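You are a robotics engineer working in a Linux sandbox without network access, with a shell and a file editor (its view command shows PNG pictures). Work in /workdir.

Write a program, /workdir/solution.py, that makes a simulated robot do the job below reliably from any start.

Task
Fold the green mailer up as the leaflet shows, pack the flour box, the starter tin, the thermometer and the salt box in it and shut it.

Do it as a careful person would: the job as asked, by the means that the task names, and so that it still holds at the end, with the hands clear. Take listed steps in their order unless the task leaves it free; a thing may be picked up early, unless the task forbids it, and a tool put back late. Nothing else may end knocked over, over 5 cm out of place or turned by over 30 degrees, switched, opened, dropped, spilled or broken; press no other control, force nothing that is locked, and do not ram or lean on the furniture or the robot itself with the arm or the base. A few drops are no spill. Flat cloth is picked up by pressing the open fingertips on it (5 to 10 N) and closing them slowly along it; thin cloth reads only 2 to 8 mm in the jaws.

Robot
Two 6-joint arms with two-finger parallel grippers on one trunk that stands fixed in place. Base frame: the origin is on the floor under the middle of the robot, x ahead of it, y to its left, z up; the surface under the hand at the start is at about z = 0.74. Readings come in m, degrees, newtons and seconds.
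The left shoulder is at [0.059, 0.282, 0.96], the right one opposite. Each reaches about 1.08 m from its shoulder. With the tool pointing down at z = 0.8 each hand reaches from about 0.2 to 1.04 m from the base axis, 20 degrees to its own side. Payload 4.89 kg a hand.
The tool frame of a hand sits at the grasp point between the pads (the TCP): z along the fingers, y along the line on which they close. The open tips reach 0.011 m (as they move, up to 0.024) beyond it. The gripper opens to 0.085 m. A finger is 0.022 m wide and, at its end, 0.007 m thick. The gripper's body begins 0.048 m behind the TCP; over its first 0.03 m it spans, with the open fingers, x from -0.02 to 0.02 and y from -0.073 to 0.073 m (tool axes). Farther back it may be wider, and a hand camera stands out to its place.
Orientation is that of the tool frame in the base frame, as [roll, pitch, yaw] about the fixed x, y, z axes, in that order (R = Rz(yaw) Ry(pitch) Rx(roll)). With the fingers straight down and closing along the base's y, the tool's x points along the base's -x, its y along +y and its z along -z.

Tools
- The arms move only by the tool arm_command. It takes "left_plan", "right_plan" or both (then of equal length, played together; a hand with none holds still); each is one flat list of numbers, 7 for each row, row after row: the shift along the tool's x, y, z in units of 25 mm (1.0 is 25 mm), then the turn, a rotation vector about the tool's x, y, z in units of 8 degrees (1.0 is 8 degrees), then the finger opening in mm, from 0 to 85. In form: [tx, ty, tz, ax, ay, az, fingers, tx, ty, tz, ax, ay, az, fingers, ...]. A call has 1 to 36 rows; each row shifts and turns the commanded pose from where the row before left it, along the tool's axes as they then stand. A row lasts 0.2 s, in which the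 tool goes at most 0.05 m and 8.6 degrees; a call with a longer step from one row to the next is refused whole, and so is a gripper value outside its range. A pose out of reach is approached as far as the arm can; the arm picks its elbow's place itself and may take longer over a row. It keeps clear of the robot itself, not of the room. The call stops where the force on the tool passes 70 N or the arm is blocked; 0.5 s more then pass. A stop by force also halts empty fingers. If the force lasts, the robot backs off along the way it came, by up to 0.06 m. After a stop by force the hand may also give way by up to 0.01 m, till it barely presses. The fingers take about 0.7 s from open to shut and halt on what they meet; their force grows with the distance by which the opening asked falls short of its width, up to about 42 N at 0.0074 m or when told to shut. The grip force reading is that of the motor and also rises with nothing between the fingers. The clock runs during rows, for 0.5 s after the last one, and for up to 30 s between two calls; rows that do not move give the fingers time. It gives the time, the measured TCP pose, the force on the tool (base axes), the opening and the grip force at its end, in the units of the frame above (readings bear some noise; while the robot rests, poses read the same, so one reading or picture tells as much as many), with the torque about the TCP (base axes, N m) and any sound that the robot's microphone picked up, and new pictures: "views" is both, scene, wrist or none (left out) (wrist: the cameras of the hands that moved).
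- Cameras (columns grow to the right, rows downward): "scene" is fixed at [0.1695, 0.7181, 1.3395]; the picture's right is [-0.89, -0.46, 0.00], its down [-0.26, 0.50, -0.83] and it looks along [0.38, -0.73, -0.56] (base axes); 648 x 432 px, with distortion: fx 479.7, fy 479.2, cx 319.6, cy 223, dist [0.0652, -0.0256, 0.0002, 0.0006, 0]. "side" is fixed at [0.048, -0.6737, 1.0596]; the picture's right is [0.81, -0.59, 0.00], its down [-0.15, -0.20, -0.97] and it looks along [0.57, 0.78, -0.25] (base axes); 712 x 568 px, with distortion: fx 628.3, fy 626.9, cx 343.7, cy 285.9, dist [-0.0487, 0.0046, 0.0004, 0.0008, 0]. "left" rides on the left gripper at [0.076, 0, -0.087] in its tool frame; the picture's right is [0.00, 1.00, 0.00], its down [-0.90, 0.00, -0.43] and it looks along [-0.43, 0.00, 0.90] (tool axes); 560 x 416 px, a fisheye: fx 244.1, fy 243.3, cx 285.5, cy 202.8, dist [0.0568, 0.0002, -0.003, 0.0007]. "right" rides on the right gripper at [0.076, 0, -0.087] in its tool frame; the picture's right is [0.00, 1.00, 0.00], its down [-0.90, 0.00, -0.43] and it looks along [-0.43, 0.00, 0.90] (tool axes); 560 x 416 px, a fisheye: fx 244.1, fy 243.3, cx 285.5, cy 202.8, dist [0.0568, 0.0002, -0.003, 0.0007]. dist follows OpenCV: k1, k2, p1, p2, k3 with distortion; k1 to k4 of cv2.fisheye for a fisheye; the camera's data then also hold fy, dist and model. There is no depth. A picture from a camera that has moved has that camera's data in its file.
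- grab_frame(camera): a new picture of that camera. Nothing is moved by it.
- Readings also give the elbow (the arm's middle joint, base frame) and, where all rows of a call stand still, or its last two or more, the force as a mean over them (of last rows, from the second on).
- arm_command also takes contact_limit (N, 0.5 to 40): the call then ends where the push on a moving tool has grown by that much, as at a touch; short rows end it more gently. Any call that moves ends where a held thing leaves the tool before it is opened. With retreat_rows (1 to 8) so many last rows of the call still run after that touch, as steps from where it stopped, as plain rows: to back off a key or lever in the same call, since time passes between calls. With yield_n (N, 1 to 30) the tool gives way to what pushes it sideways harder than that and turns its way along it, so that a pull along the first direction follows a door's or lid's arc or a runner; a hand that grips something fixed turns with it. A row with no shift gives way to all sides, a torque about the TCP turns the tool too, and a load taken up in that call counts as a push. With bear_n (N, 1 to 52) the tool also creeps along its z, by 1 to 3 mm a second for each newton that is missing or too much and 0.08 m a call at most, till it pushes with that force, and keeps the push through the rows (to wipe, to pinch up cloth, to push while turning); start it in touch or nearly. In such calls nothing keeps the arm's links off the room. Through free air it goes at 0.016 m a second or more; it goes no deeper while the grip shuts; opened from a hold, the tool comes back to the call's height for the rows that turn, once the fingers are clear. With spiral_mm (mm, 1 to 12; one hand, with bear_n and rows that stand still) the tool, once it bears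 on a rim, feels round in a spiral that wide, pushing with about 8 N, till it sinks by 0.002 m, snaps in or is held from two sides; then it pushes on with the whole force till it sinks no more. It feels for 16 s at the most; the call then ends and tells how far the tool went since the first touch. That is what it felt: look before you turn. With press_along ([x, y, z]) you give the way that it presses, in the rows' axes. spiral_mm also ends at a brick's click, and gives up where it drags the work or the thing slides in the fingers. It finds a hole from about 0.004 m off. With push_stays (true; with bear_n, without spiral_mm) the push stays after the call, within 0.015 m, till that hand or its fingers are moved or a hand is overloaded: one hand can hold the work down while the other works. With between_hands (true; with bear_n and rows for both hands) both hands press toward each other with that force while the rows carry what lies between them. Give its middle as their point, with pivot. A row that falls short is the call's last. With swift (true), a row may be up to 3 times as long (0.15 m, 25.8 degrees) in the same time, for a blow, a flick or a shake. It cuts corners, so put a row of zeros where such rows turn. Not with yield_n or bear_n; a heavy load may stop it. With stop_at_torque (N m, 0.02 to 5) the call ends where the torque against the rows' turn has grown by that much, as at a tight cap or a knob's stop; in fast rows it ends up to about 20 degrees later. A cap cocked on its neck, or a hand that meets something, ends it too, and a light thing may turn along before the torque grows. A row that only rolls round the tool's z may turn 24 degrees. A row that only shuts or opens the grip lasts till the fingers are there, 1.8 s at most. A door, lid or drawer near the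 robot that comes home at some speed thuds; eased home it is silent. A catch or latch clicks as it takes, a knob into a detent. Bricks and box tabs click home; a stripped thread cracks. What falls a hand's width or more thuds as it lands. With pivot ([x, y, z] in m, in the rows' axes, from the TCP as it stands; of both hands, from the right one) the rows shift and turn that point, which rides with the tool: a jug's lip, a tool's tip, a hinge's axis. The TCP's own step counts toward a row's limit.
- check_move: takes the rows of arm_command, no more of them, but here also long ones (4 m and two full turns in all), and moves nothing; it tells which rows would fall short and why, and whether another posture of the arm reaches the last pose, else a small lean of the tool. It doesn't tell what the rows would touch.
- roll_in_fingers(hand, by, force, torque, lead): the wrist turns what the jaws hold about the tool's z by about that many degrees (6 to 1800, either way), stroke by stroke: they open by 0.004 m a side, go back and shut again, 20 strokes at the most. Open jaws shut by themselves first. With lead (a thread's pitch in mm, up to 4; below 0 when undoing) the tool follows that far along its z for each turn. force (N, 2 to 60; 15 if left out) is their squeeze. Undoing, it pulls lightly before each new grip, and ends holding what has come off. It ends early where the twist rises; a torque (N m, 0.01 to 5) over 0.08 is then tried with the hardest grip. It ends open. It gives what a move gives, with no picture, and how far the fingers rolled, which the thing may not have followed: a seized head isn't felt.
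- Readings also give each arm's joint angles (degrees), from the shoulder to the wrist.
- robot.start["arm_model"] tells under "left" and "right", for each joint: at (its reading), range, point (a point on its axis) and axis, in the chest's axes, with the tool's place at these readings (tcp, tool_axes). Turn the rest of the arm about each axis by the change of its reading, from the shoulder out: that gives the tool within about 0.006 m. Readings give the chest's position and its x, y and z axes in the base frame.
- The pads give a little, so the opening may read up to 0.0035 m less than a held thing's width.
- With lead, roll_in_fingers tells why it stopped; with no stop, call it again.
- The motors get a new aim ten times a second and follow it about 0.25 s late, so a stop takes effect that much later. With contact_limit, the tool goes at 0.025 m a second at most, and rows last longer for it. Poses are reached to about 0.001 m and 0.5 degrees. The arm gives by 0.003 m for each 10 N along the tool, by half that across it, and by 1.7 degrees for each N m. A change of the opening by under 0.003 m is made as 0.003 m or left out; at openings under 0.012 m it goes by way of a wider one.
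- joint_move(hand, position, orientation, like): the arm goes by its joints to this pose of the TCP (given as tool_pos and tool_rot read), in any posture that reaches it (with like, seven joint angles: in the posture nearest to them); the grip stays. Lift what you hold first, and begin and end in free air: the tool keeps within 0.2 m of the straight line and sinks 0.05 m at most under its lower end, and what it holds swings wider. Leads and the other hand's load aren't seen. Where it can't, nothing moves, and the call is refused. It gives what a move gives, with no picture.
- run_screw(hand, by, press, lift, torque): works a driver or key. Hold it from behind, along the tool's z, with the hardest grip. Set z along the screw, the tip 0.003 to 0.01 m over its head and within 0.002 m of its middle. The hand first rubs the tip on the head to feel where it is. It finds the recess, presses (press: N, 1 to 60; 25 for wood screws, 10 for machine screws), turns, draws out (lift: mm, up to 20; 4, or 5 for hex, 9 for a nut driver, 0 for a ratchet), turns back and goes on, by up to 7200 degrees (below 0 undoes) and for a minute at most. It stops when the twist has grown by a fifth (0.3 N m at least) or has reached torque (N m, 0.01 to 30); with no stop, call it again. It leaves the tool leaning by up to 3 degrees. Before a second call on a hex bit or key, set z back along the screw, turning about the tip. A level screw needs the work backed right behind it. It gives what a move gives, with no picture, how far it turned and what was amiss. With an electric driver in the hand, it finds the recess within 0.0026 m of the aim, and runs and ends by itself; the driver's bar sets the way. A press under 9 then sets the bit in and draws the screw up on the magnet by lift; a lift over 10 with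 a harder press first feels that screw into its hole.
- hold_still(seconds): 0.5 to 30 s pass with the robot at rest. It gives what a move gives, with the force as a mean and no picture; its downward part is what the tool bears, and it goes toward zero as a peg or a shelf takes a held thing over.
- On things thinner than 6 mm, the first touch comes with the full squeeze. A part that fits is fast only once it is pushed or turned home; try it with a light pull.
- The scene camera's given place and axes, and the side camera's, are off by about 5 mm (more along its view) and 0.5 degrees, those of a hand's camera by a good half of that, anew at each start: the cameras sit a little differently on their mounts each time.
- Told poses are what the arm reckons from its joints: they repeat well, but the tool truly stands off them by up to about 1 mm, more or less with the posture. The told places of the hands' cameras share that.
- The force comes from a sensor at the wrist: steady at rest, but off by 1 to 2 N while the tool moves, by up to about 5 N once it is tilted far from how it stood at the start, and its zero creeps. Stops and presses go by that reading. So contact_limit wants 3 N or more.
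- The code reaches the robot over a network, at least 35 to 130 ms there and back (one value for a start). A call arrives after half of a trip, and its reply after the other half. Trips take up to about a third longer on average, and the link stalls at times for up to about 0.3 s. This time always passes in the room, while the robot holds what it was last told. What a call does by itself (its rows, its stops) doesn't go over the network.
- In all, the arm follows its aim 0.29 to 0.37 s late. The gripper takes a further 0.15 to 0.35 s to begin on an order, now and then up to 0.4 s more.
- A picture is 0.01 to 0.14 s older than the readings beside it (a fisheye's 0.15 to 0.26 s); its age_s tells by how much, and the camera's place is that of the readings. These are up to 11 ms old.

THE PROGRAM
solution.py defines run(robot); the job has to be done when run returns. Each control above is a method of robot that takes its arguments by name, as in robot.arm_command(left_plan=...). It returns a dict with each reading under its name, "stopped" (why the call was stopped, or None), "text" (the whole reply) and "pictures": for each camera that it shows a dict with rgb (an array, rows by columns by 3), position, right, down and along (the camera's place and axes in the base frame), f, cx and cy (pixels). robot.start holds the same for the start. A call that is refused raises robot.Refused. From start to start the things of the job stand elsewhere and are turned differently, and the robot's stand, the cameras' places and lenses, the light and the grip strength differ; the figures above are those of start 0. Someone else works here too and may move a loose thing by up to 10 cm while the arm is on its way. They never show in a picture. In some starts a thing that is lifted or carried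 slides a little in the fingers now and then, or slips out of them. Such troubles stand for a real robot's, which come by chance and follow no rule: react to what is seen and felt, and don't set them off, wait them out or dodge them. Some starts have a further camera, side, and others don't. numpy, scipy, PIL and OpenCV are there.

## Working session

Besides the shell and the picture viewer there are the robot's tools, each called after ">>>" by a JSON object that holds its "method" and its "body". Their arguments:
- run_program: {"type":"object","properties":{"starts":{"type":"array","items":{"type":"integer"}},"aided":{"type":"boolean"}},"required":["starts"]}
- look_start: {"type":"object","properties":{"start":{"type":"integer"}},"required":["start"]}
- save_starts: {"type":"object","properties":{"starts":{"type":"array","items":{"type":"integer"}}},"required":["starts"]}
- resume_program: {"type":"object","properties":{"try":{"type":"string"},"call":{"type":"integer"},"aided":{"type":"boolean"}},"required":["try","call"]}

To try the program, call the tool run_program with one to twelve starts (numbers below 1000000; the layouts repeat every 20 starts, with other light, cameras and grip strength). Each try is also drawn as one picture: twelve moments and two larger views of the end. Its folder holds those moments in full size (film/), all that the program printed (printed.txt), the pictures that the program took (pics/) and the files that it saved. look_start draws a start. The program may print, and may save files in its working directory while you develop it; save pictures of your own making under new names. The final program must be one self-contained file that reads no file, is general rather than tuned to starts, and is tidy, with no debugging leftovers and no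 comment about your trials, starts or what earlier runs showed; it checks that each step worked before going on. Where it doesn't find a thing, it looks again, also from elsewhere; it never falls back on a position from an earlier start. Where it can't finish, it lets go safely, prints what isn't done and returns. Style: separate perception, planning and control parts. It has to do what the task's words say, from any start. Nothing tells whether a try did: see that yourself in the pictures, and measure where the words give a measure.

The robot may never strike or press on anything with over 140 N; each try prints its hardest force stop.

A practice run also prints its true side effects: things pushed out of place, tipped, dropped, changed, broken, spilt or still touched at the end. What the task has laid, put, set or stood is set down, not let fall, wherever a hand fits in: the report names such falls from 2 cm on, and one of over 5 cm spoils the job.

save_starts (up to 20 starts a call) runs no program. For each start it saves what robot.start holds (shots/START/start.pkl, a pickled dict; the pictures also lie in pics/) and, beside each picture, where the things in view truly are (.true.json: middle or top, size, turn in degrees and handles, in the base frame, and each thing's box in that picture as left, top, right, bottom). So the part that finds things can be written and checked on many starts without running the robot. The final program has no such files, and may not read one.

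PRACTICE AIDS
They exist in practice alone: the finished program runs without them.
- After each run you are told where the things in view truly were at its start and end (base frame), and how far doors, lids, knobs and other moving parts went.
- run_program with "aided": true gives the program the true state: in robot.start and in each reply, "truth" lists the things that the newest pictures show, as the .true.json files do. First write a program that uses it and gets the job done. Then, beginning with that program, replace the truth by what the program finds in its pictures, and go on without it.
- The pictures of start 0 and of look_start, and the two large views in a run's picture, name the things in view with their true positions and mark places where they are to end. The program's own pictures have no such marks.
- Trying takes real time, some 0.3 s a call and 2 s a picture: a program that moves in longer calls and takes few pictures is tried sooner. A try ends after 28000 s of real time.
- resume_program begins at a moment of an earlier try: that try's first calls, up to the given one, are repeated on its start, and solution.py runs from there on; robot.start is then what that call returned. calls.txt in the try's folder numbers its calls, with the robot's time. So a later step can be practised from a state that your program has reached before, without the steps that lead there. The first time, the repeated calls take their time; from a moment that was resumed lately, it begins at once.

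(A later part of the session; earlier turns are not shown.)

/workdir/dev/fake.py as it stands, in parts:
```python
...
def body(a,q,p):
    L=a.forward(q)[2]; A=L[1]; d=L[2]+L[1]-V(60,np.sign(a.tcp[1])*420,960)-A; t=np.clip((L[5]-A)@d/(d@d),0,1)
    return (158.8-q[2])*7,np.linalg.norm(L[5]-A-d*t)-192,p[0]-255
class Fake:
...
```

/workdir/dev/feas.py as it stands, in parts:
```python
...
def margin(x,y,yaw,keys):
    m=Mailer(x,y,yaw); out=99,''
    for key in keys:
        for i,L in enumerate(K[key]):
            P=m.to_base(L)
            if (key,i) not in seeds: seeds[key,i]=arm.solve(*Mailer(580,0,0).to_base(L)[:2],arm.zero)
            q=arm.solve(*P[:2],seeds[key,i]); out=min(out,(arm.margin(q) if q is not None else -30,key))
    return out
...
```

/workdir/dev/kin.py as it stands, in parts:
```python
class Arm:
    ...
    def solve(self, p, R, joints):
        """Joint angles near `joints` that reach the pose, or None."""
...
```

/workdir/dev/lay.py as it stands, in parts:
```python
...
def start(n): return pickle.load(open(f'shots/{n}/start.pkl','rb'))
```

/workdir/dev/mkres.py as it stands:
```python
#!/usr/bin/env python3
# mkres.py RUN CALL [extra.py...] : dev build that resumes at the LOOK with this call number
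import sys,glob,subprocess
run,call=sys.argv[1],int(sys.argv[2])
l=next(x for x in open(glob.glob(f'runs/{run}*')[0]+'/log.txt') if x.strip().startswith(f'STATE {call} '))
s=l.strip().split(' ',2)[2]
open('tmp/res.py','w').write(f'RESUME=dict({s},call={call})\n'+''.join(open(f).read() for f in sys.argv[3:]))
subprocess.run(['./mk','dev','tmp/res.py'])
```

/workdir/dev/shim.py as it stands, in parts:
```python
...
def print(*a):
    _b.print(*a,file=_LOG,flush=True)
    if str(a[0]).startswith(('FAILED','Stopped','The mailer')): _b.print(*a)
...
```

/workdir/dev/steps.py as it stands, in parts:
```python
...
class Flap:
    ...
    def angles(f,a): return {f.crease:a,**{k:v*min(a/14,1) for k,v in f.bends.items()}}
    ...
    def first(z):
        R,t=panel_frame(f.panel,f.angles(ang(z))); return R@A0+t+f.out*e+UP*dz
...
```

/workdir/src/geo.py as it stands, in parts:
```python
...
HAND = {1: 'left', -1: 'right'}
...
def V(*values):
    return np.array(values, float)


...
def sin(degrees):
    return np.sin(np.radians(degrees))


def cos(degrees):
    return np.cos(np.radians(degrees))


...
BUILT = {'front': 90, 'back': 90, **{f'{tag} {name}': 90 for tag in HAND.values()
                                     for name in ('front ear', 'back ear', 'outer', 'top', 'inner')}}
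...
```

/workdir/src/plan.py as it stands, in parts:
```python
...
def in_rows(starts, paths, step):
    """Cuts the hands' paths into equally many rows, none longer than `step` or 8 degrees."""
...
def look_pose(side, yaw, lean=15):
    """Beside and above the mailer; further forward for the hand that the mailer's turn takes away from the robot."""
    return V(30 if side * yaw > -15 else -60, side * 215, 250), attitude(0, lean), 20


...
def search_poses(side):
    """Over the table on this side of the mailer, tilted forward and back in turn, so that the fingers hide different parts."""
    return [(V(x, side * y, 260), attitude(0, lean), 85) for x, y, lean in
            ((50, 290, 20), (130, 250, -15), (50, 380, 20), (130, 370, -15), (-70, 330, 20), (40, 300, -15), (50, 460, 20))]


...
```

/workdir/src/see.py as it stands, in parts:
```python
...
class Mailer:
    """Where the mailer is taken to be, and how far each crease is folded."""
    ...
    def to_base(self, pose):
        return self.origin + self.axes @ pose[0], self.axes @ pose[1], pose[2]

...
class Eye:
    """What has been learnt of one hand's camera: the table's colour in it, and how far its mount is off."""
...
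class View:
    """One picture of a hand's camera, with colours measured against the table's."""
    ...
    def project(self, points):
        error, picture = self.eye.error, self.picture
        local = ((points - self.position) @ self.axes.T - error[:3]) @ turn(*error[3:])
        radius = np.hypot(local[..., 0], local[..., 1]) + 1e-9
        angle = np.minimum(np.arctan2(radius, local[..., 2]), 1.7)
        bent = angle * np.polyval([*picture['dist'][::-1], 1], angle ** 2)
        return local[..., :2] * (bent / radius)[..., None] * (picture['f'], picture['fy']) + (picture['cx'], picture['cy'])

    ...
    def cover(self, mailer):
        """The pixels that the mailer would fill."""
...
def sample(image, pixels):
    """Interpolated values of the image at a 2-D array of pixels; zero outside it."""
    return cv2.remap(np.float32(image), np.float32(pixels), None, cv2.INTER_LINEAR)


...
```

```bash
cd /workdir && cat dev/fake.py; cat dev/shim.py; ./lg 068_start317 280 340
```

```text
"""dry run against a kinematic stand-in: IK margins and transit clearances"""
import sys; sys.path.insert(0,'dev')
import numpy as np, lay
from scipy.spatial import cKDTree
exec(''.join(open(f).read() for f in ('src/geo.py','src/see.py','src/plan.py','src/control.py','dev/kin.py')))
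np.set_printoptions(precision=0, suppress=True, linewidth=200)
def cloud(name):
    P=np.array(PANELS[name][3],float); lo,hi=P.min(0),P.max(0)
    g=np.stack(np.meshgrid(np.arange(lo[0],hi[0],4.),np.arange(lo[1],hi[1],4.)),-1).reshape(-1,2)
    g=np.vstack([g[within(P,g)],outline_points(P,3)]); return np.c_[g,np.full(len(g),1.5)]
C={n:cloud(n) for n in PANELS}
def body(a,q,p):
    L=a.forward(q)[2]; A=L[1]; d=L[2]+L[1]-V(60,np.sign(a.tcp[1])*420,960)-A; t=np.clip((L[5]-A)@d/(d@d),0,1)
    return (158.8-q[2])*7,np.linalg.norm(L[5]-A-d*t)-192,p[0]-255
class Fake:
    class Refused(Exception): pass
    def __init__(s,n,clear):
        s.start=lay.start(n); s.T=lay.truth(n); s.arm={h:Arm(s.start,h) for h in HAND.values()}; s.clear=clear
        s.q={h:s.arm[h].zero for h in HAND.values()}; s.t=0; s.n=0; s.log={}; s.step='start'; s.rows=[]
        s.P={h:(V(*s.start[h+'_tool_pos'])*1000,Rotation.from_euler('xyz',s.start[h+'_tool_rot'],degrees=True).as_matrix()) for h in HAND.values()}; s.g={h:85 for h in HAND.values()}
        s.F={h:V(0,0,0) for h in HAND.values()}
    def rep(s,stop=None):
        s.n+=1; r=dict(text='time_s',stopped=stop,time_s=s.t)
        for h in HAND.values(): r.update({h+'_tool_pos':s.P[h][0]/1000,h+'_tool_rot':Rotation.from_matrix(s.P[h][1]).as_euler('xyz',degrees=True),h+'_contact_force':s.F[h],h+'_opening':s.g[h]/1000,h+'_gripper_force':0})
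        return r
    def note(s,key,v,info=''):
        k=(s.step,key)
        if k not in s.log or v<s.log[k][0]: s.log[k]=(round(float(v)),info)
    def arm_command(s,**k):
        m=s.job.mailer; stop=None
        if s.clear:
            fr=panel_frames(m.angles); pts=np.vstack([C[n]@fr[n][0].T+fr[n][1] for n in PANELS]); names=np.concatenate([[n]*len(C[n]) for n in PANELS]); tree=cKDTree(pts)
        for h in HAND.values():
            if h+'_plan' not in k: continue
            s.F[h]=V(0,0,k.get('bear_n',0))
            if 'bear_n' in k: s.P[h]=(s.P[h][0]-UP*5,s.P[h][1])
            for i,r in enumerate(np.reshape(k[h+'_plan'],(-1,7))):
                assert np.linalg.norm(r[:3])*25<50 and np.linalg.norm(r[3:6])*8<8.6 and 0<=r[6]<=85
                p,R=s.P[h]; s.P[h]=(p+R@r[:3]*25,R@turn(*r[3:6]*8)); s.g[h]=r[6]
                q=s.arm[h].solve(*s.P[h],s.q[h]); mg=s.arm[h].margin(q); L=m.from_base((*s.P[h],r[6]))
                if mg<5: s.note(h[0]+' ik',mg,'' if q is None else f'j{np.argmin(np.minimum(q-s.arm[h].range[:,0],s.arm[h].range[:,1]-q))+1} {L[0]}')
                if q is not None:
                    s.q[h]=q; b=body(s.arm[h],q,s.P[h][0])
                    if min(b)<25: s.note(h[0]+' body',min(b),f'{np.argmin(b)} {L[0]}')
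                s.rows.append((s.step,h,*s.P[h],r[6],q,L))
                if s.clear and np.linalg.norm(r[:3])*25>s.clear:
                    for f in (.5,1):
                        H=hand_points(m.from_base((p+R@r[:3]*25*f,R@turn(*r[3:6]*8*f),r[6]))); d,j=tree.query(H,distance_upper_bound=20); a=d.argmin()
                        if d[a]<11: s.note(h[0]+' '+names[j[a]],d[a]-1.5,f'call {s.n+1} row {i+1} {L[0]} by {H[a]}')
            if k.get('contact_limit') in (3,4) and not s.step.startswith('roll'): s.P[h]=(s.P[h][0]+UP*(15 if k['contact_limit']==4 else 22),s.P[h][1]); stop='touch'
            if s.step.startswith('crease_front') and 'bear_n' not in k and m.from_base((*s.P[h],0))[0][0]>-124.5: s.F[h]=m.axes@V(-11.5,0,0)
        s.t+=.5+.2*max(len(k.get(h+'_plan',[])) for h in HAND.values())/7
        return s.rep(stop)
    def hold_still(s,seconds): s.t+=seconds; return s.rep()
class Dry(Job):
    def find_mailer(j):
        t=j.hands.robot.T['green mailer']; j.mailer.place.update(x=t['centre'][0]*1000,y=t['centre'][1]*1000,yaw=(t['yaw']+180)%180-90); j.lead=1 if j.mailer.place['yaw']>=0 else -1
        j.look()
        for side in HAND: j.go(side,overhead_pose(side)); j.park()
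    def look(j,*d):
        j.park(); j.views=[j.hands.robot.T]*2
        if j.hands.robot.step=='fold_ears': j.mailer.angles['back']=81
    def grasp(j,side,view,item,found):
        y=Job.grasp(j,side,view,item,found); c=min(clearance(shifted(pick_pose(item,found.centre,*y),z=z),j.mailer) for z in (0,55,110))
        if c<30 or abs(y[0])>95 or y[1]==0: j.hands.robot.note('clear',c,f'way {V(*y)} at {found.centre}')
        return y
    def check_place(j,side): j.hands.rest()
    def sight(j,view,item,around,span):
        t=j.hands.robot.T[item.name]; c=V(*t['centre'][:2],.74)*1000
        return Sighting((c-j.mailer.origin)@j.mailer.axes,t['yaw']-j.mailer.place['yaw'])
clutter=lambda *a:0
def find_item(view,item,*a): return Sighting(V(*view[item.name]['centre'][:2],.74)*1000,0)
def reaches(s,side,path):
    f=s.robot; a=f.arm[HAND[side]]; q=f.q[HAND[side]]
    for P in in_rows(s.aim,{side:path},100)[side]:
        q=a.solve(*P[:2],q)
        if a.margin(q)<0 or min(body(a,q,P[0]))<0: return False
    return True
Hands.reaches=reaches
Hands.view=lambda *a:None
Job.note_things=lambda j,views:j.things.update({i.name:V(*j.hands.robot.T[i.name]['centre'])*1000 for i in ITEMS if i.name not in j.done})
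_slide=Job.slide
def slide(j,*a):
    p=V(*j.mailer.place.values()); _slide(j,*a); print('  slide',p,V(*j.mailer.place.values()))
Job.slide=slide
Hands.grips=lambda s,side,width,tol:True
def traced(name):
    f=getattr(Job,name)
    def g(job,*a):
        job.hands.robot.step=name+''.join(' '+str(getattr(x,'name',x)) for x in a if not callable(x)) if name not in('fold_ears',) else name
        try: return f(job,*a)
        except Failed as e: print('FAILED',name,e); raise
    setattr(Dry,name,g)
for _n in ('crease_front','crease_back','raise_wall','slide_into_reach','fold_ears','right_back_wall','roll_side_wall','fold_wing','crease_lid','tuck_in','press_lid_home','pack'): traced(_n)
def dry(n,clear=0):
    f=Fake(n,clear); j=f.job=Dry(f); j.find_mailer(); j.build(); j.fill(); j.close(); return f
if __name__=='__main__':
    clear=int(sys.argv[1])
    for n in (map(int,sys.argv[2:]) if sys.argv[2:] else range(20)):
        f=dry(n,clear); p=f.job.mailer.place
        t=f.T['green mailer']; print(n,t['centre'][:2],(t['yaw']+180)%180-90,f"({p['x']:.0f},{p['y']:.0f},{p['yaw']:.0f}) t={f.t:.0f} calls={f.n}")
        for k,v in f.log.items(): print('    ',*k,*v)


# ================= DEV SHIM
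import builtins as _b, traceback as _tb
_LOG=open('log.txt','w')
def print(*a):
    _b.print(*a,file=_LOG,flush=True)
    if str(a[0]).startswith(('FAILED','Stopped','The mailer')): _b.print(*a)
np.set_printoptions(precision=1, suppress=True, linewidth=200)
SHORT={'front':'F','back':'B','lid':'L','tuck':'T',**{f'{h} {n}':h[0]+t for h in HAND.values() for n,t in (('front ear','fe'),('back ear','be'),('outer','o'),('top','t'),('inner','i'),('wing','w'))}}
TRUE={'front':'front wall','back':'back wall','lid':'lid','tuck':'tuck flap',**{f'{h} {n}':f'{h} {t}' for h in HAND.values() for n,t in (('front ear','front ear'),('back ear','back ear'),('outer','outer wall'),('top','wall top'),('inner','inner wall'),('wing','lid wing'))}}
class Spy:
    def __init__(s,r): s.r=r; s.n=0; s.truth={}; s.start=r.start; s.Refused=r.Refused; s.t=0; s.peak=0; s.job=None
    def __getattr__(s,name):
        def f(**k):
            s.n+=1; rep=getattr(s.r,name)(**k); s.t=rep.get('time_s',s.t)
            for t in rep.get('truth') or []: s.truth[t['name']]=t
            if name=='check_move': print('   check:',rep['text'][:300])
            if name=='arm_command':
                extra=[l[:200] for l in rep['text'].split('\n') if not l.startswith(('left_','right_','chest','time_s','left joints','right joints','stopped','stops so far'))]
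                why=rep['stopped']
                if extra or why: print(f'   [{s.n}]',extra or '',(why or '')[:70])
                if VERBOSE and s.job: print(f'     [{s.n}]',' '.join(f"{h[0]} {s.job.mailer.from_base((V(*rep[h+'_tool_pos'])*1000,np.eye(3),0))[0]} F{V(*rep[h+'_contact_force'])@s.job.mailer.axes} g{rep[h+'_opening']*1000:.1f}" for h in HAND.values() if h+'_plan' in k))
            return rep
        return f
VERBOSE=1
def true_place(T):
    m=T.get('green mailer')
    if not m: return None
    piv={'front wall':(-54.3,0),'back wall':(54.3,0),'left outer wall':(0,94),'right outer wall':(0,-94)}
    P=[(V(0,0),m['centre'])]+[(V(*q),T['green mailer '+k]['pivot']) for k,q in piv.items() if 'pivot' in T.get('green mailer '+k,{})]
    a=np.array([complex(*p[0]) for p in P]); w=np.array([complex(*p[1][:2])*1000 for p in P])
    y0=np.exp(1j*np.radians(m['yaw']+90)); y0*=np.sign(y0.real); r=np.sum((w-w.mean())*np.conj(a-a.mean()))+y0*12000; r/=abs(r)
    o=(w-a*r).mean(); return V(o.real,o.imag,np.degrees(np.angle(r)))
SUPPORT=[]
_locate=locate
def locate(*a):
    q=_locate(*a); SUPPORT.append(q); return q
_look=Job.look
def look(job,*doubts):
    spy=job.hands.robot; spy.truth={}; SUPPORT.clear()
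    try: _look(job,*doubts)
    finally:
        m=job.mailer; T=spy.truth; p=true_place(T)
        err='' if p is None else f"err {(V(m.place['x']-p[0],m.place['y']-p[1],0)@m.axes)[:2]} {m.place['yaw']-p[2]:.1f}"
        A=[]
        for k,v in SHORT.items():
            t=T.get('green mailer '+TRUE[k],{}).get('now'); e=m.angles[k]
            if abs(e)>2 or (t is not None and abs(t)>2): A.append(f'{v}={e:.0f}'+('' if t is None else f'/{t:.0f}'))
        print(f"LOOK [{spy.n}] t{spy.t:.0f} q {np.round(SUPPORT,2).tolist()} at {m.place['x']:.1f} {m.place['y']:.1f} {m.place['yaw']:.1f} {err} |",' '.join(A))
        print('      STATE',spy.n,repr(dict(place={k:float(v) for k,v in m.place.items()},angles={k:round(float(v),2) for k,v in m.angles.items() if v},lead=job.lead,done=sorted(job.done),
              eyes={s:(np.round(e.error,3).tolist(),np.round(e.table_colour,1).tolist()) for s,e in job.hands.eyes.items()},aim={s:(a[0].tolist(),a[1].tolist(),float(a[2])) for s,a in job.hands.aim.items()})))
Job.look=look
def _traced(name):
    f=getattr(Job,name)
    def g(job,*a):
        spy=job.hands.robot; print(f'DO [{spy.n}] {name}',*[getattr(x,'name',x) for x in a if not callable(x) and not isinstance(x,np.ndarray) and type(x) is not tuple])
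        try: return f(job,*a)
        except Failed as e: print(f'FAILED [{spy.n}] {name}: {e}'); raise
    setattr(Job,name,g)
for _n in ('crease_front','crease_back','raise_wall','slide_into_reach','slide','fold_ears','right_back_wall','roll_side_wall','fold_wing','crease_lid','tuck_in','press_lid_home','pack'): _traced(_n)
_sight=Job.sight
def sight(job,view,item,around,span):
    f=_sight(job,view,item,around,span); t=job.hands.robot.truth.get(item.name); m=job.mailer
    print(f'   sight {item.name} span {span}:',f and (f.centre[:2],round(f.yaw)),'true',t and (((V(*t['centre'])*1000-m.origin)@m.axes),round(t['yaw']-m.place['yaw']),t['tilt']))
    return f
Job.sight=sight
RESUME=None
_run=run
_init=Job.__init__
def init(job,robot):
    robot.job=job
    if RESUME: robot.start=dict(robot.start,pictures={h:{'rgb':np.full((416,560,3),100,np.uint8)} for h in HAND.values()})
    _init(job,robot)
    if RESUME:
        R=RESUME; job.mailer.place.update(R['place']); job.mailer.angles.update(R['angles']); job.lead=R['lead']; job.done=set(R['done'])
        for s in HAND:
            job.hands.eyes[s].error[:]=R['eyes'][s][0]; job.hands.eyes[s].table_colour=V(*R['eyes'][s][1]); a=R['aim'][s]; job.hands.aim[s]=(V(*a[0]),np.array(a[1]),a[2])
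        robot.n=R['call']; job.find_mailer=job.look
Job.__init__=init
def run(robot):
    try: _run(Spy(robot))
    except Exception: print('FAILED',_tb.format_exc()[-900:])
[281] r [ -5.4 -28.7  63.4] F[-0.2  0.1 -0.3] g47.9
[282]  stopped in row 2 (right hand): the force on the tool changed by as muc
[282] r [ -4.8 -28.9  32.8] F[-0.3 -0.4 -0.5] g47.9
[283] r [ -4.9 -28.9  32.9] F[-0.4 -0.4 -0.6] g53.1
[284] r [ -5.4 -29.2 123.4] F[-0.  -0.4 -0.2] g53.1
[285] r [ -7.1 -27.8 130.3] F[-0.5 -0.7 -0.9] g53.1
[286] r [  30.3 -215.1  251. ] F[ 1.3 -0.1  0. ] g20.1
LOOK [289] t571 q [0.75] at 595.1 -4.9 1.5  | F=92 B=90 lfe=90 lbe=90 lo=90 lt=90 li=90 rfe=90 rbe=90 ro=90 rt=90 ri=90
DO [289] pack salt box
sight salt box span (320, 300): None true None
[290] r [  50.1 -289.5  260.7] F[ 2.3  0.2 -0.5] g85.1
sight salt box span (320, 300): None true None
[293] r [  50.8 -369.2  260.5] F[ 1.6  0.7 -0.1] g85.1
sight salt box span (320, 300): None true None
[296] r [ -70.1 -329.2  260.5] F[ 2.8 -0.1 -0.7] g85.1
sight salt box span (320, 300): None true None
[299] r [ 149.9 -329.5  260.4] F[ 3.   0.2 -0.4] g85.1
sight salt box span (320, 300): None true None
[302] r [  51.8 -458.3  261.2] F[ 1.9 -0.   0.3] g85.1
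sight salt box span (320, 300): None true None
sight salt box span (320, 300): None true None
[305] l [ 49.9 289.5 259.8] F[ 0.6  0.3 -1. ] g85.1
sight salt box span (320, 300): None true None
[308] l [ 50.3 370.2 259.8] F[-0.4  0.  -1.5] g85.1
sight salt box span (320, 300): None true None
[311] l [-69.8 329.9 260. ] F[ 0.5  0.3 -0.9] g85.1
sight salt box span (320, 300): None true None
[314] l [150.4 330.5 260.4] F[-0.3  0.4 -0.8] g85.1
sight salt box span (320, 300): None true None
[317] l [ 50.3 460.  259.9] F[ 0.   0.5 -0.5] g85.1
sight salt box span (320, 300): None true None
FAILED [319] pack: the salt box is not to be seen within reach
[320] l [ 30.4 214.7 249.8] F[-0.6  0.6 -0.7] g20.1 r [  30.9 -214.8  250.4] F[ 2.2 -0.1 -0.4] g20.1
LOOK [323] t606 q [0.73] at 595.0 -4.9 1.5  | F=93 B=90 lfe=90 lbe=90 lo=90 lt=90 li=90 rfe=90 rbe=90 ro=90 rt=90 ri=90
DO [323] pack salt box
sight salt box span (320, 300): (array([-253.3,  -62.6]), 112) true None
sight salt box span (320, 300): (array([-253.3,  -62.6]), 112) true None
DO [323] slide 1
[324] l [ 30.8 214.6 249.8] F[-0.5  0.7 -0.7] g20.1
[326] l [-54.9  40.5 111.5] F[ 0.   0.8 -0.3] g26.1
[327] l [-54.3  31.7  67.4] F[ 0.6  1.  -0.6] g25.7
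[328] l [-54.3  31.7  67.5] F[-0.3  1.4  0.9] g2.6
[331] l [-51.2 133.2  67.6] F[ 0.3 -1.5  3.8] g2.6 r [  26.9 -115.5  249.5] F[1.2 0.7 0.1] g20.1
FAILED [331] pack: the salt box stands too close to the mailer
[332] l [-55.   32.   67.6] F[ 0.6 -0.5 -0.3] g26.1
[333] l [-54.5  45.7 129.9] F[ 0.7  0.7 -0.6] g26.1
[334] l [ 30.1 215.3 250.5] F[ 0.1  0.6 -0.9] g20.1
LOOK [337] t631 q [0.75] at 593.9 96.0 0.2  | F=91 B=90 lfe=90 lbe=90 lo=90 lt=90 li=90 rfe=90 rbe=90 ro=90 rt=90 ri=90
DO [337] pack salt box
sight salt box span (320, 300): None true None
[338] r [  50.3 -289.5  260.3] F[ 2.3  1.2 -1. ] g85.1
sight salt box span (320, 300): (array([ 204.7, -257. ]), 54) true None
check: every row is in reach
```

```bash
cd /workdir && cat > tmp/sp.py <<'EOF'
import sys; sys.argv=['x']; sys.path.insert(0,'dev')
exec(open('dev/fake.py').read().split("if __name__")[0])
f=Fake(0,0)
for place in [(600,0,0),(545,0,0),(655,0,0),(600,70,0),(600,-70,0),(600,0,14),(600,0,-14),(650,60,13),(650,-60,-13),(650,60,-13),(550,60,13),(550,60,-13),(600,150,0),(690,0,0)]:
    m=Mailer(*place); out=[]
    for side in HAND:
        a=f.arm[HAND[side]]; q=a.zero; cur=m.to_base(look_pose(side,place[2])); q=a.solve(*cur[:2],q)
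        row=[]
        for pose in search_poses(side):
            worst=999
            for P in in_rows({side:cur},{side:[m.to_base(pose)]},40)[side]:
                q2=a.solve(*P[:2],q); mg=a.margin(q2)
                if q2 is not None: q=q2; mg=min(mg,min(body(a,q,P[0])))
                worst=min(worst,mg)
            cur=m.to_base(pose); row.append(round(worst))
        out.append(row)
    print(place,out)
EOF
python3 tmp/sp.py
```

```text
(600, 0, 0) [[72, 74, 75, 70, 67, 57, 62], [72, 74, 75, 70, 67, 57, 62]]
(545, 0, 0) [[76, 64, 66, 60, 59, 49, 54], [76, 64, 66, 61, 59, 49, 54]]
(655, 0, 0) [[60, 64, 62, 66, 76, 65, 63], [60, 64, 62, 66, 76, 65, 63]]
(600, 70, 0) [[74, 71, 74, 69, 66, 55, 61], [69, 72, 73, 71, 69, 60, 64]]
(600, -70, 0) [[69, 72, 73, 71, 69, 60, 64], [74, 71, 74, 69, 66, 55, 61]]
(600, 0, 14) [[74, 63, 64, 55, 55, 47, 50], [55, 59, 53, 58, 74, 69, 49]]
(600, 0, -14) [[55, 59, 53, 58, 74, 69, 49], [74, 63, 64, 55, 55, 47, 50]]
(650, 60, 13) [[78, 69, 71, 63, 62, 53, 57], [36, 42, 36, 42, 65, 72, 33]]
(650, -60, -13) [[36, 42, 36, 42, 65, 72, 33], [78, 69, 71, 63, 62, 53, 57]]
(650, 60, -13) [[45, 51, 41, 46, 68, 75, 33], [74, 75, 76, 65, 65, 58, 60]]
(550, 60, 13) [[65, 53, 55, 48, 48, 39, 43], [64, 68, 65, 69, 73, 62, 64]]
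(550, 60, -13) [[71, 73, 68, 72, 70, 58, 64], [69, 59, 60, 50, 50, 44, 47]]
(600, 150, 0) [[75, 69, 73, 71, 66, 55, 61], [63, 66, 69, 73, 74, 65, 69]]
(690, 0, 0) [[50, 55, 53, 58, 76, 71, 53], [50, 55, 53, 58, 76, 71, 54]]
```

```bash
cd /workdir && cat > tmp/cov.py <<'EOF'
import sys; sys.argv=['x']; sys.path.insert(0,'dev')
import numpy as np, lay
exec(''.join(open(f).read() for f in ('src/geo.py','src/see.py','src/plan.py','src/control.py')))
st=lay.start(0); pic=st['pictures']['right']
P0=V(*st['right_tool_pos'])*1000; R0=Rotation.from_euler('xyz',st['right_tool_rot'],degrees=True).as_matrix()
cp=(V(*pic['position'])*1000-P0)@R0; ca=np.array([pic['right'],pic['down'],pic['along']])@R0
eye=Eye(pic)
def view(pose,other):
    p,R,g=pose; q=dict(pic,position=(p+R@cp)/1000); q['right'],q['down'],q['along']=ca@R.T
    return View(q,eye,pose,other)
m=Mailer(595,0,0); m.angles.update(BUILT)
side=-1
other=m.to_base(look_pose(1,0))
poses=[look_pose(side,0),*search_poses(side)]
xs=np.arange(-260,341,20); ys=np.arange(0,561,20)
cov=np.zeros((len(xs),len(ys)),int); first=np.full(cov.shape,-1)
for k,pose in enumerate(poses):
    v=view(m.to_base(pose),other); ok=v.open&(v.cover(m)==0)
    for i,x in enumerate(xs):
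        for j,y in enumerate(ys):
            c=m.origin+V(x,side*y,17); ring=c+np.array([(38*cos(a),38*sin(a),0) for a in range(0,360,30)]+[(0,0,0)])
            d=v.position-c; el=np.degrees(np.arcsin(d[2]/np.linalg.norm(d)))
            if sample(ok,v.project(ring)[None]).min()>.99 and el>42:
                cov[i,j]+=1
                if first[i,j]<0: first[i,j]=k
print('     ',' '.join(f'{y//20%10}' for y in ys))
for i,x in list(enumerate(xs))[::-1]:
    print(f'{x:5d}',' '.join(str(c) if c else '.' for c in cov[i]),'   ',' '.join(str(c) if c>=0 else '.' for c in first[i]))
EOF
python3 tmp/cov.py
```

```text
      0 1 2 3 4 5 6 7 8 9 0 1 2 3 4 5 6 7 8 9 0 1 2 3 4 5 6 7 8
  340 . . . . . . . 1 1 1 1 1 1 2 2 2 2 2 2 1 1 1 1 1 1 . . . .     . . . . . . . 2 2 2 2 2 2 2 2 2 2 2 2 4 4 4 4 4 4 . . . .
  320 . . . . 1 . 1 1 1 1 3 1 2 2 2 3 2 2 2 4 1 1 1 2 1 1 . 1 .     . . . . 2 . 2 2 2 2 1 2 2 2 2 2 2 2 2 1 4 4 4 3 4 4 . 7 .
  300 . . 1 1 1 1 1 1 2 2 3 3 3 3 3 4 4 4 4 5 4 4 4 4 3 2 2 2 2     . . 2 2 2 2 2 2 2 2 1 1 1 1 1 1 1 1 1 1 2 2 2 2 3 4 4 4 4
  280 . 1 1 1 1 1 1 2 2 2 3 3 4 4 5 5 5 5 6 5 4 4 4 4 4 2 2 2 2     . 2 2 2 2 2 2 2 2 2 1 1 1 1 1 1 1 1 1 1 2 2 2 2 2 4 4 4 4
  260 1 1 1 1 1 1 2 2 2 3 4 4 4 4 5 5 5 5 6 6 6 4 4 4 4 3 2 2 2     2 2 2 2 2 2 2 2 2 1 1 1 1 1 1 1 1 1 1 1 1 2 2 2 2 2 4 4 4
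  240 1 1 1 1 1 2 2 2 2 3 4 4 4 4 5 5 5 5 6 6 5 5 4 4 4 3 3 2 2     2 2 2 2 2 2 2 2 2 2 1 1 1 1 1 1 1 1 1 1 2 2 2 2 2 2 2 4 4
  220 1 1 1 1 1 3 3 3 3 3 4 4 4 4 4 5 5 5 5 6 5 5 5 5 4 4 3 2 1     2 2 2 2 2 2 2 2 2 2 1 1 1 1 1 1 1 1 1 1 2 2 2 2 2 2 2 4 4
  200 1 1 1 1 3 3 3 3 3 3 3 4 5 4 4 5 5 5 5 6 5 6 5 5 4 4 4 3 1     2 2 2 2 2 2 2 2 2 2 2 1 1 1 1 1 1 1 1 1 2 2 2 2 2 2 2 2 4
  180 1 1 1 2 3 3 3 3 3 3 3 4 5 5 5 5 6 6 6 5 6 6 5 5 4 4 5 4 1     2 2 2 2 2 2 2 2 2 2 2 1 1 1 1 1 1 1 1 2 2 2 2 2 2 2 0 2 4
  160 1 1 2 3 3 3 3 3 3 3 3 4 5 5 5 5 6 6 6 5 6 6 5 4 4 5 5 4 3     2 2 2 2 2 2 2 2 2 2 2 1 1 1 1 1 1 1 1 2 2 2 2 2 2 0 0 0 2
  140 1 2 1 2 3 4 3 3 3 3 3 5 5 5 5 5 6 6 6 5 6 6 6 5 5 5 5 4 3     2 2 2 2 2 2 2 2 2 2 2 1 1 1 1 1 1 1 1 2 2 2 2 0 0 0 0 0 2
  120 1 2 3 3 3 4 4 4 4 3 3 4 5 5 5 5 6 6 6 5 6 6 6 5 5 5 5 4 4     2 2 2 2 2 2 2 2 2 2 2 1 1 1 1 1 1 1 1 2 2 2 0 0 0 0 0 0 0
  100 . . 1 1 3 4 5 4 4 4 4 4 5 5 5 5 6 6 6 5 7 7 6 5 5 5 5 4 5     . . 4 4 2 2 2 2 2 2 2 1 1 1 1 1 1 1 1 2 0 0 0 0 0 0 0 0 0
   80 . . . . . . . 5 4 4 4 5 4 5 5 5 6 6 7 6 7 7 6 6 5 5 5 6 5     . . . . . . . 2 2 2 2 1 1 1 1 1 1 1 0 0 0 0 0 0 0 0 0 0 0
   60 . . . . . . . 2 5 4 5 5 5 5 5 6 6 7 7 8 7 6 6 6 5 6 6 6 4     . . . . . . . 2 2 2 1 1 1 1 1 1 1 0 0 0 0 0 0 0 0 0 0 0 0
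   40 . . . . . . . . 5 5 5 5 5 5 5 5 6 6 6 7 7 6 6 6 6 7 6 6 6     . . . . . . . . 1 1 1 1 1 1 1 1 0 0 0 0 0 0 0 0 0 0 0 0 0
   20 . . . . . . . . 6 5 5 5 5 6 6 6 6 6 6 6 6 5 5 6 5 5 5 5 5     . . . . . . . . 0 0 0 0 0 0 0 0 0 0 0 0 0 0 0 0 0 0 0 0 0
    0 . . . . . . . 1 5 5 5 5 5 6 6 6 6 6 6 6 6 5 5 5 5 5 5 5 5     . . . . . . . 0 0 0 0 0 0 0 0 0 0 0 0 0 0 0 0 0 0 0 0 0 0
  -20 . . . . . . . . 5 5 5 5 5 6 6 6 6 6 6 6 6 5 5 5 5 5 5 5 5     . . . . . . . . 0 0 0 0 0 0 0 0 0 0 0 0 0 0 0 0 0 0 0 0 0
  -40 . . . . . . . 1 5 5 5 5 5 6 6 6 6 6 6 6 6 5 5 5 5 5 5 5 5     . . . . . . . 0 0 0 0 0 0 0 0 0 0 0 0 0 0 0 0 0 0 0 0 0 0
  -60 . . . . . . . 2 4 4 4 4 5 5 5 5 5 5 5 5 5 5 4 4 5 5 5 5 5     . . . . . . . 0 0 0 0 0 0 0 0 0 0 0 0 0 0 0 0 0 0 0 0 0 0
  -80 . . . . . . . 5 5 5 5 5 5 5 5 5 5 5 5 5 5 5 5 5 5 5 5 5 5     . . . . . . . 0 0 0 0 0 0 0 0 0 0 0 0 0 0 0 0 0 0 0 0 0 0
 -100 2 2 2 2 3 5 5 5 5 5 5 5 5 5 5 5 5 5 5 5 5 5 5 5 5 5 5 5 5     0 0 0 0 0 0 0 0 0 0 0 0 0 0 0 0 0 0 0 0 0 0 0 0 0 0 0 0 0
 -120 3 4 4 4 4 5 5 5 5 5 5 5 5 5 5 5 5 5 5 5 5 5 5 5 5 5 5 5 5     0 0 0 0 0 0 0 0 0 0 0 0 0 0 0 0 0 0 0 0 0 0 0 0 0 0 0 0 0
 -140 3 4 4 4 4 5 5 5 5 5 5 5 5 5 5 5 5 5 5 5 5 5 5 5 5 5 5 5 5     0 0 0 0 0 0 0 0 0 0 0 0 0 0 0 0 0 0 0 0 0 0 0 0 0 0 0 0 0
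 -160 3 3 4 4 4 4 5 5 5 5 5 5 5 5 5 5 5 5 5 5 5 5 5 5 5 5 5 5 5     0 0 0 0 0 0 0 0 0 0 0 0 0 0 0 0 0 0 0 0 0 0 0 0 0 0 0 0 0
 -180 3 3 4 4 4 4 5 5 5 5 5 5 5 5 5 5 5 5 5 5 5 5 5 5 5 5 5 5 4     0 0 0 0 0 0 0 0 0 0 0 0 0 0 0 0 0 0 0 0 0 0 0 0 0 0 0 0 1
 -200 3 3 3 4 4 4 4 5 5 5 5 5 5 5 5 5 5 5 5 5 5 5 5 5 5 5 5 5 4     0 0 0 0 0 0 0 0 0 0 0 0 0 0 0 0 0 0 0 0 0 0 0 0 0 0 0 0 1
 -220 3 3 3 3 4 4 3 3 4 4 4 4 4 4 4 4 4 5 5 5 5 5 5 5 5 5 5 4 4     0 0 0 0 0 0 1 1 1 1 1 1 1 1 1 1 1 0 0 0 0 0 0 0 0 0 0 1 1
 -240 3 2 2 2 3 3 3 3 4 4 4 4 4 4 4 4 4 4 4 4 4 4 5 5 5 5 4 4 4     0 1 1 1 1 1 1 1 1 1 1 1 1 1 1 1 1 1 1 1 1 1 0 0 0 0 1 1 1
 -260 1 2 2 2 2 3 2 2 2 3 3 2 2 2 2 1 1 1 1 1 1 1 1 1 2 3 2 2 3     5 1 1 1 1 1 3 3 3 3 3 5 5 5 5 5 5 5 5 5 5 5 5 5 1 0 1 1 1
```

```bash
cd /workdir && python3 dev/mkres.py 068_start317 289 && ls runs | tail -12
```

```text
067_start215
067_start218
068_start301
068_start305
068_start306
068_start308
068_start310
068_start313
068_start314
068_start316
068_start317
068_start319
```

>>> {"method": "resume_program", "body": {"try": "068_start317", "call": 289}}

```text
start 317: the program ran to its end; ended at 795 s after 102 calls; force stops 0; side effects: none; picture: runs/069_start317/film.png
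truly, at the start (base frame, m): green mailer middle [0.584, -0.083, 0.741], turned -56.0 degrees; flour box middle [0.76, 0.234, 0.748], turned 91.0 degrees; green mailer inside top [0.588, -0.081, 0.743], turned -56.0 degrees; starter tin middle [0.545, 0.413, 0.749], turned -149.0 degrees; thermometer middle [0.519, -0.391, 0.748], turned 59.0 degrees; salt box middle [0.799, -0.161, 0.748], turned -126.0 degrees; green mailer right wall top middle [0.671, -0.212, 0.741], turned to 0.0 degrees (shut 90.0, open 0.0); green mailer right outer wall middle [0.653, -0.185, 0.741], turned to -0.0 degrees (shut 90.0, open 0.0); green mailer right front ear middle [0.58, -0.223, 0.741], turned to -0.0 degrees (shut 90.0, open 0.0); green mailer right inner wall middle [0.689, -0.238, 0.741], turned to 0.0 degrees (shut 90.0, open 0.0); green mailer left inner wall middle [0.48, 0.071, 0.741], turned to 0.0 degrees (shut 90.0, open 0.0); green mailer right back ear middle [0.716, -0.132, 0.741], turned to 0.0 degrees (shut 90.0, open 0.0); green mailer left wall top middle [0.498, 0.045, 0.741], turned to 0.0 degrees (shut 90.0, open 0.0); green mailer front wall middle [0.516, -0.13, 0.741], turned to 0.0 degrees (shut 90.0, open 0.0); green mailer left back ear middle [0.588, 0.056, 0.741], turned to 0.0 degrees (shut 90.0, open 0.0); green mailer left lid wing middle [0.663, 0.094, 0.741], turned to 0.0 degrees (shut 90.0, open 0.0)
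truly, at the end (base frame, m): green mailer middle [0.594, -0.004, 0.741], turned -88.0 degrees; flour box middle [0.594, 0.029, 0.751], turned -178.0 degrees; green mailer inside top [0.598, -0.004, 0.743], turned -88.0 degrees; starter tin middle [0.591, 0.033, 0.769], turned -89.0 degrees; thermometer middle [0.594, -0.036, 0.751], turned 92.0 degrees; salt box middle [0.593, -0.036, 0.768], turned -178.0 degrees; green mailer left wall top middle [0.591, 0.086, 0.8], turned to 88.8 degrees (shut 90.0, open 0.0); green mailer right wall top middle [0.596, -0.094, 0.8], turned to 88.6 degrees (shut 90.0, open 0.0); green mailer left outer wall middle [0.591, 0.09, 0.771], turned to 89.5 degrees (shut 90.0, open 0.0); green mailer left lid wing middle [0.593, 0.076, 0.777], turned to 96.8 degrees (shut 90.0, open 0.0); green mailer right outer wall middle [0.596, -0.097, 0.771], turned to 89.5 degrees (shut 90.0, open 0.0); green mailer left back ear middle [0.621, 0.087, 0.769], turned to 89.5 degrees (shut 90.0, open 0.0); green mailer right lid wing middle [0.597, -0.084, 0.777], turned to 94.1 degrees (shut 90.0, open 0.0); green mailer right back ear middle [0.626, -0.093, 0.769], turned to 89.5 degrees (shut 90.0, open 0.0); green mailer left inner wall middle [0.591, 0.083, 0.771], turned to 90.4 degrees (shut 90.0, open 0.0); green mailer right inner wall middle [0.596, -0.09, 0.771], turned to 90.7 degrees (shut 90.0, open 0.0)
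truly, parts that move: green mailer right wall top turns from 90 (shut) to 0 (open) degrees: 0 at the start, -0.8 to 98.4 on the way, 88.6 at the end; green mailer right outer wall turns from 90 (shut) to 0 (open) degrees: -0 at the start, -0 to 90.3 on the way, 89.5 at the end; green mailer right front ear turns from 90 (shut) to 0 (open) degrees: -0 at the start, -67.8 to 147.4 on the way, 89.5 at the end; green mailer right inner wall turns from 90 (shut) to 0 (open) degrees: 0 at the start, 0 to 109.4 on the way, 90.7 at the end; green mailer left inner wall turns from 90 (shut) to 0 (open) degrees: 0 at the start, 0 to 110.9 on the way, 90.4 at the end; green mailer right back ear turns from 90 (shut) to 0 (open) degrees: 0 at the start, -74.3 to 151.5 on the way, 89.5 at the end; green mailer left wall top turns from 90 (shut) to 0 (open) degrees: 0 at the start, 0 to 98.2 on the way, 88.8 at the end; green mailer front wall turns from 90 (shut) to 0 (open) degrees: 0 at the start, 0 to 159.4 on the way, 89.6 at the end
The mailer is folded, packed and shut.
```

```bash
cd /workdir && ./lg 069_start317 289 330; ./lg 068_start316 20 60
```

```text
[290] l [ 29.8 216.2 250.4] F[ 0.3  0.6 -0.3] g20.1
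LOOK [293] t573 q [0.76] at 595.2 -4.8 1.6  | F=92 B=90 lfe=90 lbe=90 lo=90 lt=90 li=90 rfe=90 rbe=90 ro=90 rt=90 ri=90
DO [293] pack salt box
sight salt box span (320, 300): None true None
[294] r [  50.9 -289.6  260.6] F[ 1.6 -0.5 -0.8] g85.1
sight salt box span (320, 300): None true None
[297] r [ 130.8 -249.3  260.3] F[-0.2 -0.4 -0.6] g85.1
sight salt box span (320, 300): (array([ 198.1, -162.2]), 53) true None
check: every row is in reach
[301] r [ 193.9 -165.4  138.6] F[ 0.7 -0.3  0.3] g60.4
sight salt box span 25: (array([ 200.3, -162.4]), 52) true None
check: every row is in reach
[305] r [ 197.3 -166.1   83.8] F[1.3 0.4 0.2] g60.4
sight salt box span 8: (array([ 200.6, -162.1]), 53) true None
[308] r [ 197.2 -166.2   59.6] F[0.5 0.8 0. ] g60.4
[309] r [ 197.2 -166.    29.2] F[ 0.3 -0.   0.3] g60.4
[310] r [ 197.2 -166.    29.3] F[ 0.1 -0.   0.5] g38.0
[311] r [ -10.3 -199.5   67.6] F[-0.3 -0.2 -0.9] g38.0
[312] r [ -10.  -199.7   67.7] F[-0.  -0.8 -0.7] g38.0
[315] r [ -5.7 -31.7  80. ] F[-0.4 -0.1 -0.8] g38.0
[316]  stopped in row 2 (right hand): the force on the tool changed by as muc
[316] r [ -5.3 -31.7  49.4] F[-0.4  0.3  1.1] g38.0
[317] r [ -5.3 -31.7  49.4] F[-0.4  0.3 -0.1] g43.2
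[318] r [ -5.7 -32.  138.9] F[0.  0.2 0.1] g43.2
[319] r [  29.3 -215.6  249.1] F[ 0.6  1.3 -0.3] g20.1
LOOK [322] t607 q [0.75] at 595.1 -5.0 1.5  | F=93 B=90 lfe=90 lbe=90 lo=90 lt=90 li=90 rfe=90 rbe=90 ro=90 rt=90 ri=90
DO [322] fold_wing 1
[323] r [-55.1 -40.7 111.1] F[ 0.4  0.3 -0.6] g26.1
[324] r [-55.6 -31.5  67.3] F[1.  0.5 0.4] g26.1
[325] r [-55.5 -31.5  67.4] F[ 0.5 -0.3  1.3] g2.6
[328] l [ 33.2  67.2 130.3] F[-1.8  2.5 -0.5] g0.0
[330] l [  6.7 189.8 178.9] F[-0.5  2.4 -1.6] g0.0
[22] r [  29.9 -214.8  250. ] F[ 0.5 -1.3 -1. ] g20.4
sight flour box span (320, 300): (array([-148.1,  172.6]), 201) true None
sight flour box span (320, 300): None true None
sight starter tin span (320, 300): (array([-279.1,  228. ]), 211) true None
sight starter tin span (320, 300): None true None
sight thermometer span (320, 300): (array([  71.9, -293.8]), 171) true None
sight thermometer span (320, 300): (array([  73.2, -288.7]), 173) true None
sight salt box span (320, 300): None true None
sight salt box span (320, 300): None true None
[24] r [  27.6 -215.   250.1] F[ 0.5 -1.3 -1.4] g20.4
LOOK [27] t38 q [0.96] at 692.9 -6.4 -30.7  |
DO [27] crease_front 11.5
[28] r [ 5.1  1.4 48.2] F[ 0.7 -1.3 -1.2] g85.3
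[29] r [ 5.   0.9 23.5] F[ 0.2 -1.4 -1.6] g85.3
[30] r [ 5.2  1.3 16.3] F[-7.2 -7.8 33.4] g85.7
[33] l [-132.8    1.7   30.3] F[-0.4 -0.1 -0.8] g50.3
[34] l [-132.8    1.8   22.3] F[-0.2 -0.2  0.1] g50.3
[36]  stopped in row 6 (right hand): the force on the tool passed its limit
[36] l [-123.6    2.4   21.7] F[1.2 0.2 0.2] g50.3
FAILED [36] crease_front: the arm was stopped: stopped in row 6 (right hand): the force on the tool passed its limit at 70 N (the readings are from after the stop); the commanded pose is now the measu
[37] l [-123.5    4.2  111.5] F[-0.2 -0.1  0.4] g50.3
[38] r [ 6.1  1.8 27.2] F[ 0.5 -1.8 -1.9] g85.3
[39] r [ 42.6   2.4 117.7] F[ 0.1 -1.3 -2.1] g85.3
[40] l [-60.9 215.  250.2] F[ 1.3 -1.1 -0.1] g20.4 r [  30.4 -215.1  247.1] F[ 0.1 -1.1 -0.8] g20.1
LOOK [43] t64 q [0.96] at 695.0 -7.2 -31.2  |
DO [43] crease_front 12.5
[44] r [ 5.6  0.7 48.7] F[ 0.5 -1.2 -1.2] g85.3
[45] r [ 5.8  0.7 23. ] F[ 0.5 -1.6 -1.5] g85.3
[46] r [ 5.8  1.1 16.3] F[-7.5 -8.4 34.3] g85.7
[49] l [-134.1    1.2   29.9] F[-0.3 -0.2 -0.6] g50.3
[50] l [-134.     1.    21.7] F[ 0.2 -0.5 -0.4] g50.3
[52] l [-124.4    1.8   21.8] F[-8.8  2.   0. ] g50.3
[53] l [-124.1    1.9   21.8] F[-10.7   1.6   0.9] g50.3
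[54] l [-123.4    1.9   21.7] F[-12.5   2.8   1.2] g50.7
[55] l [-122.    -3.7   25. ] F[-9.2  2.1 -1.8] g49.6
[56] l [-86.7   0.1  59.8] F[-7.7 -0.1  0.2] g50.3
[57] l [-133.9   40.7  135.7] F[-3.1  1.5 -0.6] g50.3
[58] r [ 8.6  1.1 16.6] F[ 4.2 -1.1  8.8] g85.7
[59] r [ 42.    0.2 101.5] F[ 0.3 -1.3 -1.8] g85.3
[60] l [-59.8 216.5 249.9] F[ 1.4 -1.4 -0.4] g20.4 r [  30.8 -216.8  231.8] F[ 0.5 -0.2 -1.4] g20.1
```

View /workdir/runs/069_start317/film.png

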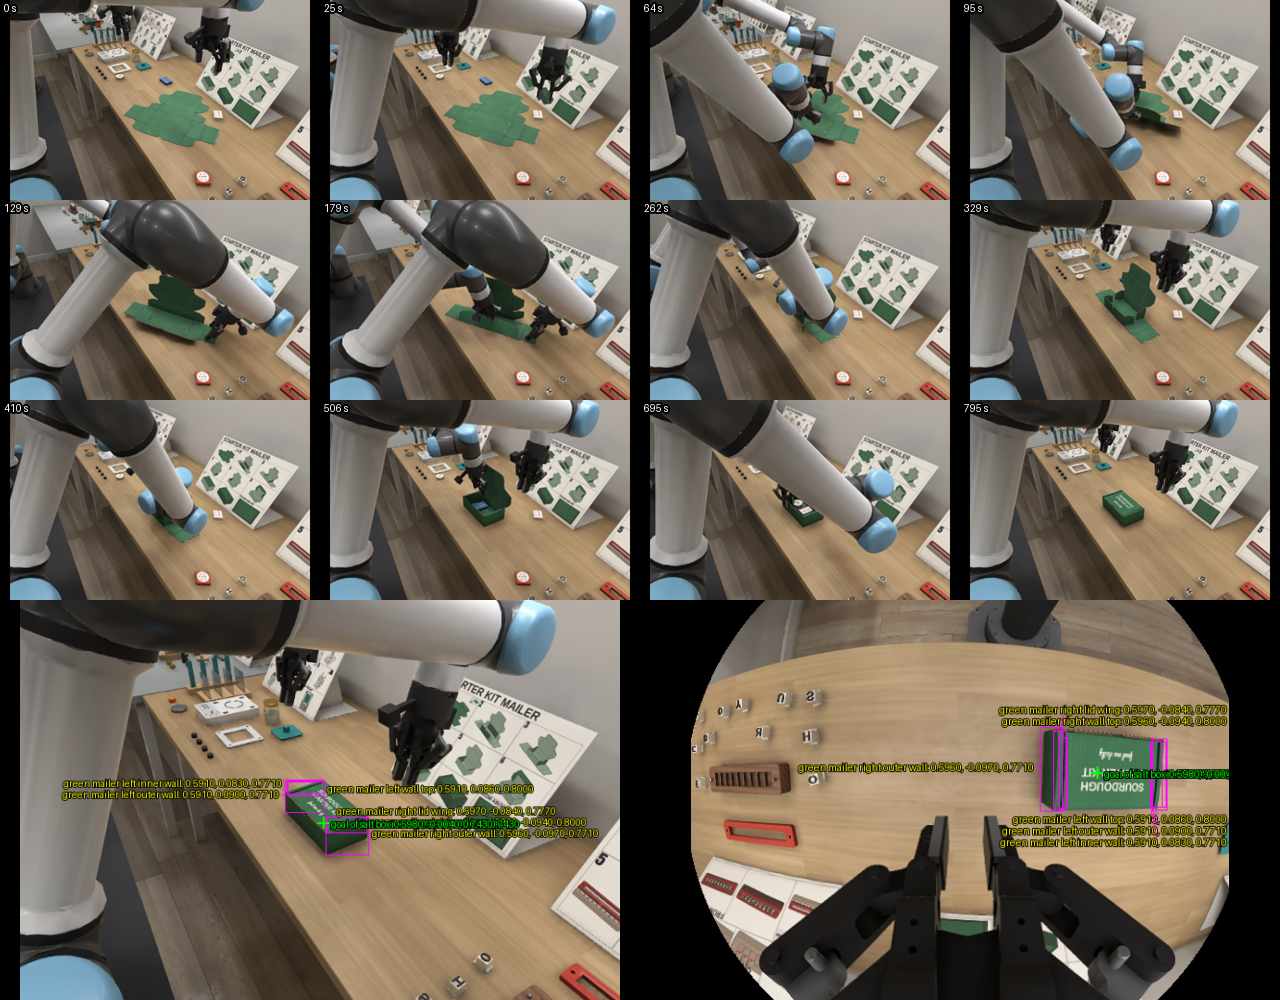

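```bash
cd /workdir && sed -n 28,40p runs/068_start316/calls.txt | cut -c1-260; ./lg 067_start215 26 50; cat dev/probe.py | head -40; grep -l "passed its limit" runs/*/log.txt
```

```text
28 41.3 s arm_command
29 43.0 s arm_command
30 44.9 s arm_command
31 46.0 s hold_still
32 46.1 s grab_frame
33 50.0 s arm_command
34 51.3 s arm_command
35 52.4 s hold_still
36 54.4 s arm_command
37 55.8 s arm_command
38 57.1 s arm_command
39 58.4 s arm_command
40 62.6 s arm_command
LOOK [27] t39 q [0.96] at 578.6 38.8 -29.3  |
DO [27] crease_front 11.5
[28] r [ 5.3 -0.  47.8] F[-0.6 -0.5  0.2] g85.0
[29] r [ 5.5  0.2 23. ] F[ 0.  -0.9  0.5] g85.0
[30] r [ 5.8  0.4 15.8] F[-6.1 -5.9 33.3] g85.4
[33] l [-133.5    1.7   29.7] F[-0.3 -0.5 -0.3] g49.9
[34] l [-132.7    2.6   21.5] F[-0.3  0.1  0.6] g49.9
[36] l [-124.5    2.6   21.7] F[-9.6  0.7  1.3] g49.9
[37]  stopped in row 1 (right hand): the force on the tool passed its limit
[37] l [-123.6    2.9   21.4] F[-0.6 -0.7  2.3] g49.9
FAILED [37] crease_front: the arm was stopped: stopped in row 1 (right hand): the force on the tool passed its limit at 70 N (the readings are from after the stop); the commanded pose is now the measu
[38] l [-122.9    4.2  111.5] F[-0.  -0.4 -0.5] g49.9
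[39] r [ 7.4  0.9 27.4] F[-0.3 -0.5 -0.6] g85.0
[40] r [ 43.    0.9 117.2] F[-0.5 -1.2  0. ] g85.0
[41] l [-59.4 216.  249.2] F[ 0.2 -0.3 -0.5] g19.9 r [  30.7 -215.4  249.3] F[-0.1 -0.7  0.3] g19.9
LOOK [44] t65 q [0.97] at 581.4 38.3 -29.8  |
DO [44] crease_front 12.5
[45] r [ 6.1  0.3 46.8] F[-0.1 -0.5  0. ] g85.0
[46] r [ 5.6  0.2 22.3] F[-0.2 -0.2  0.3] g85.0
[47] r [ 5.7  0.5 16. ] F[-6.5 -9.2 33.6] g85.4
[50] l [-133.4    1.1   29.9] F[0.1 0.3 0.2] g49.9
def probe(job,tag='',cams=('scene',)):
    spy=job.hands.robot; spy.truth={}
    for c in cams: spy.grab_frame(camera=c)
    A=[f"{v}={t['now']:.0f}" for k,v in SHORT.items() for t in [spy.truth.get('green mailer '+TRUE[k],{})] if 'now' in t]
    p=true_place(spy.truth); m=job.mailer; r=job.hands.reply
    err='' if p is None else f"true-est {(V(p[0]-m.place['x'],p[1]-m.place['y'],0)@m.axes)[:2]} {p[2]-m.place['yaw']:.1f} tilt {spy.truth['green mailer'].get('tilt')}"
    print(f'NOTE [{spy.n}] {tag}',' '.join(A),err,'grip',r['left_gripper_force'],r['right_gripper_force'])
runs/067_start215/log.txt
runs/068_start316/log.txt
```

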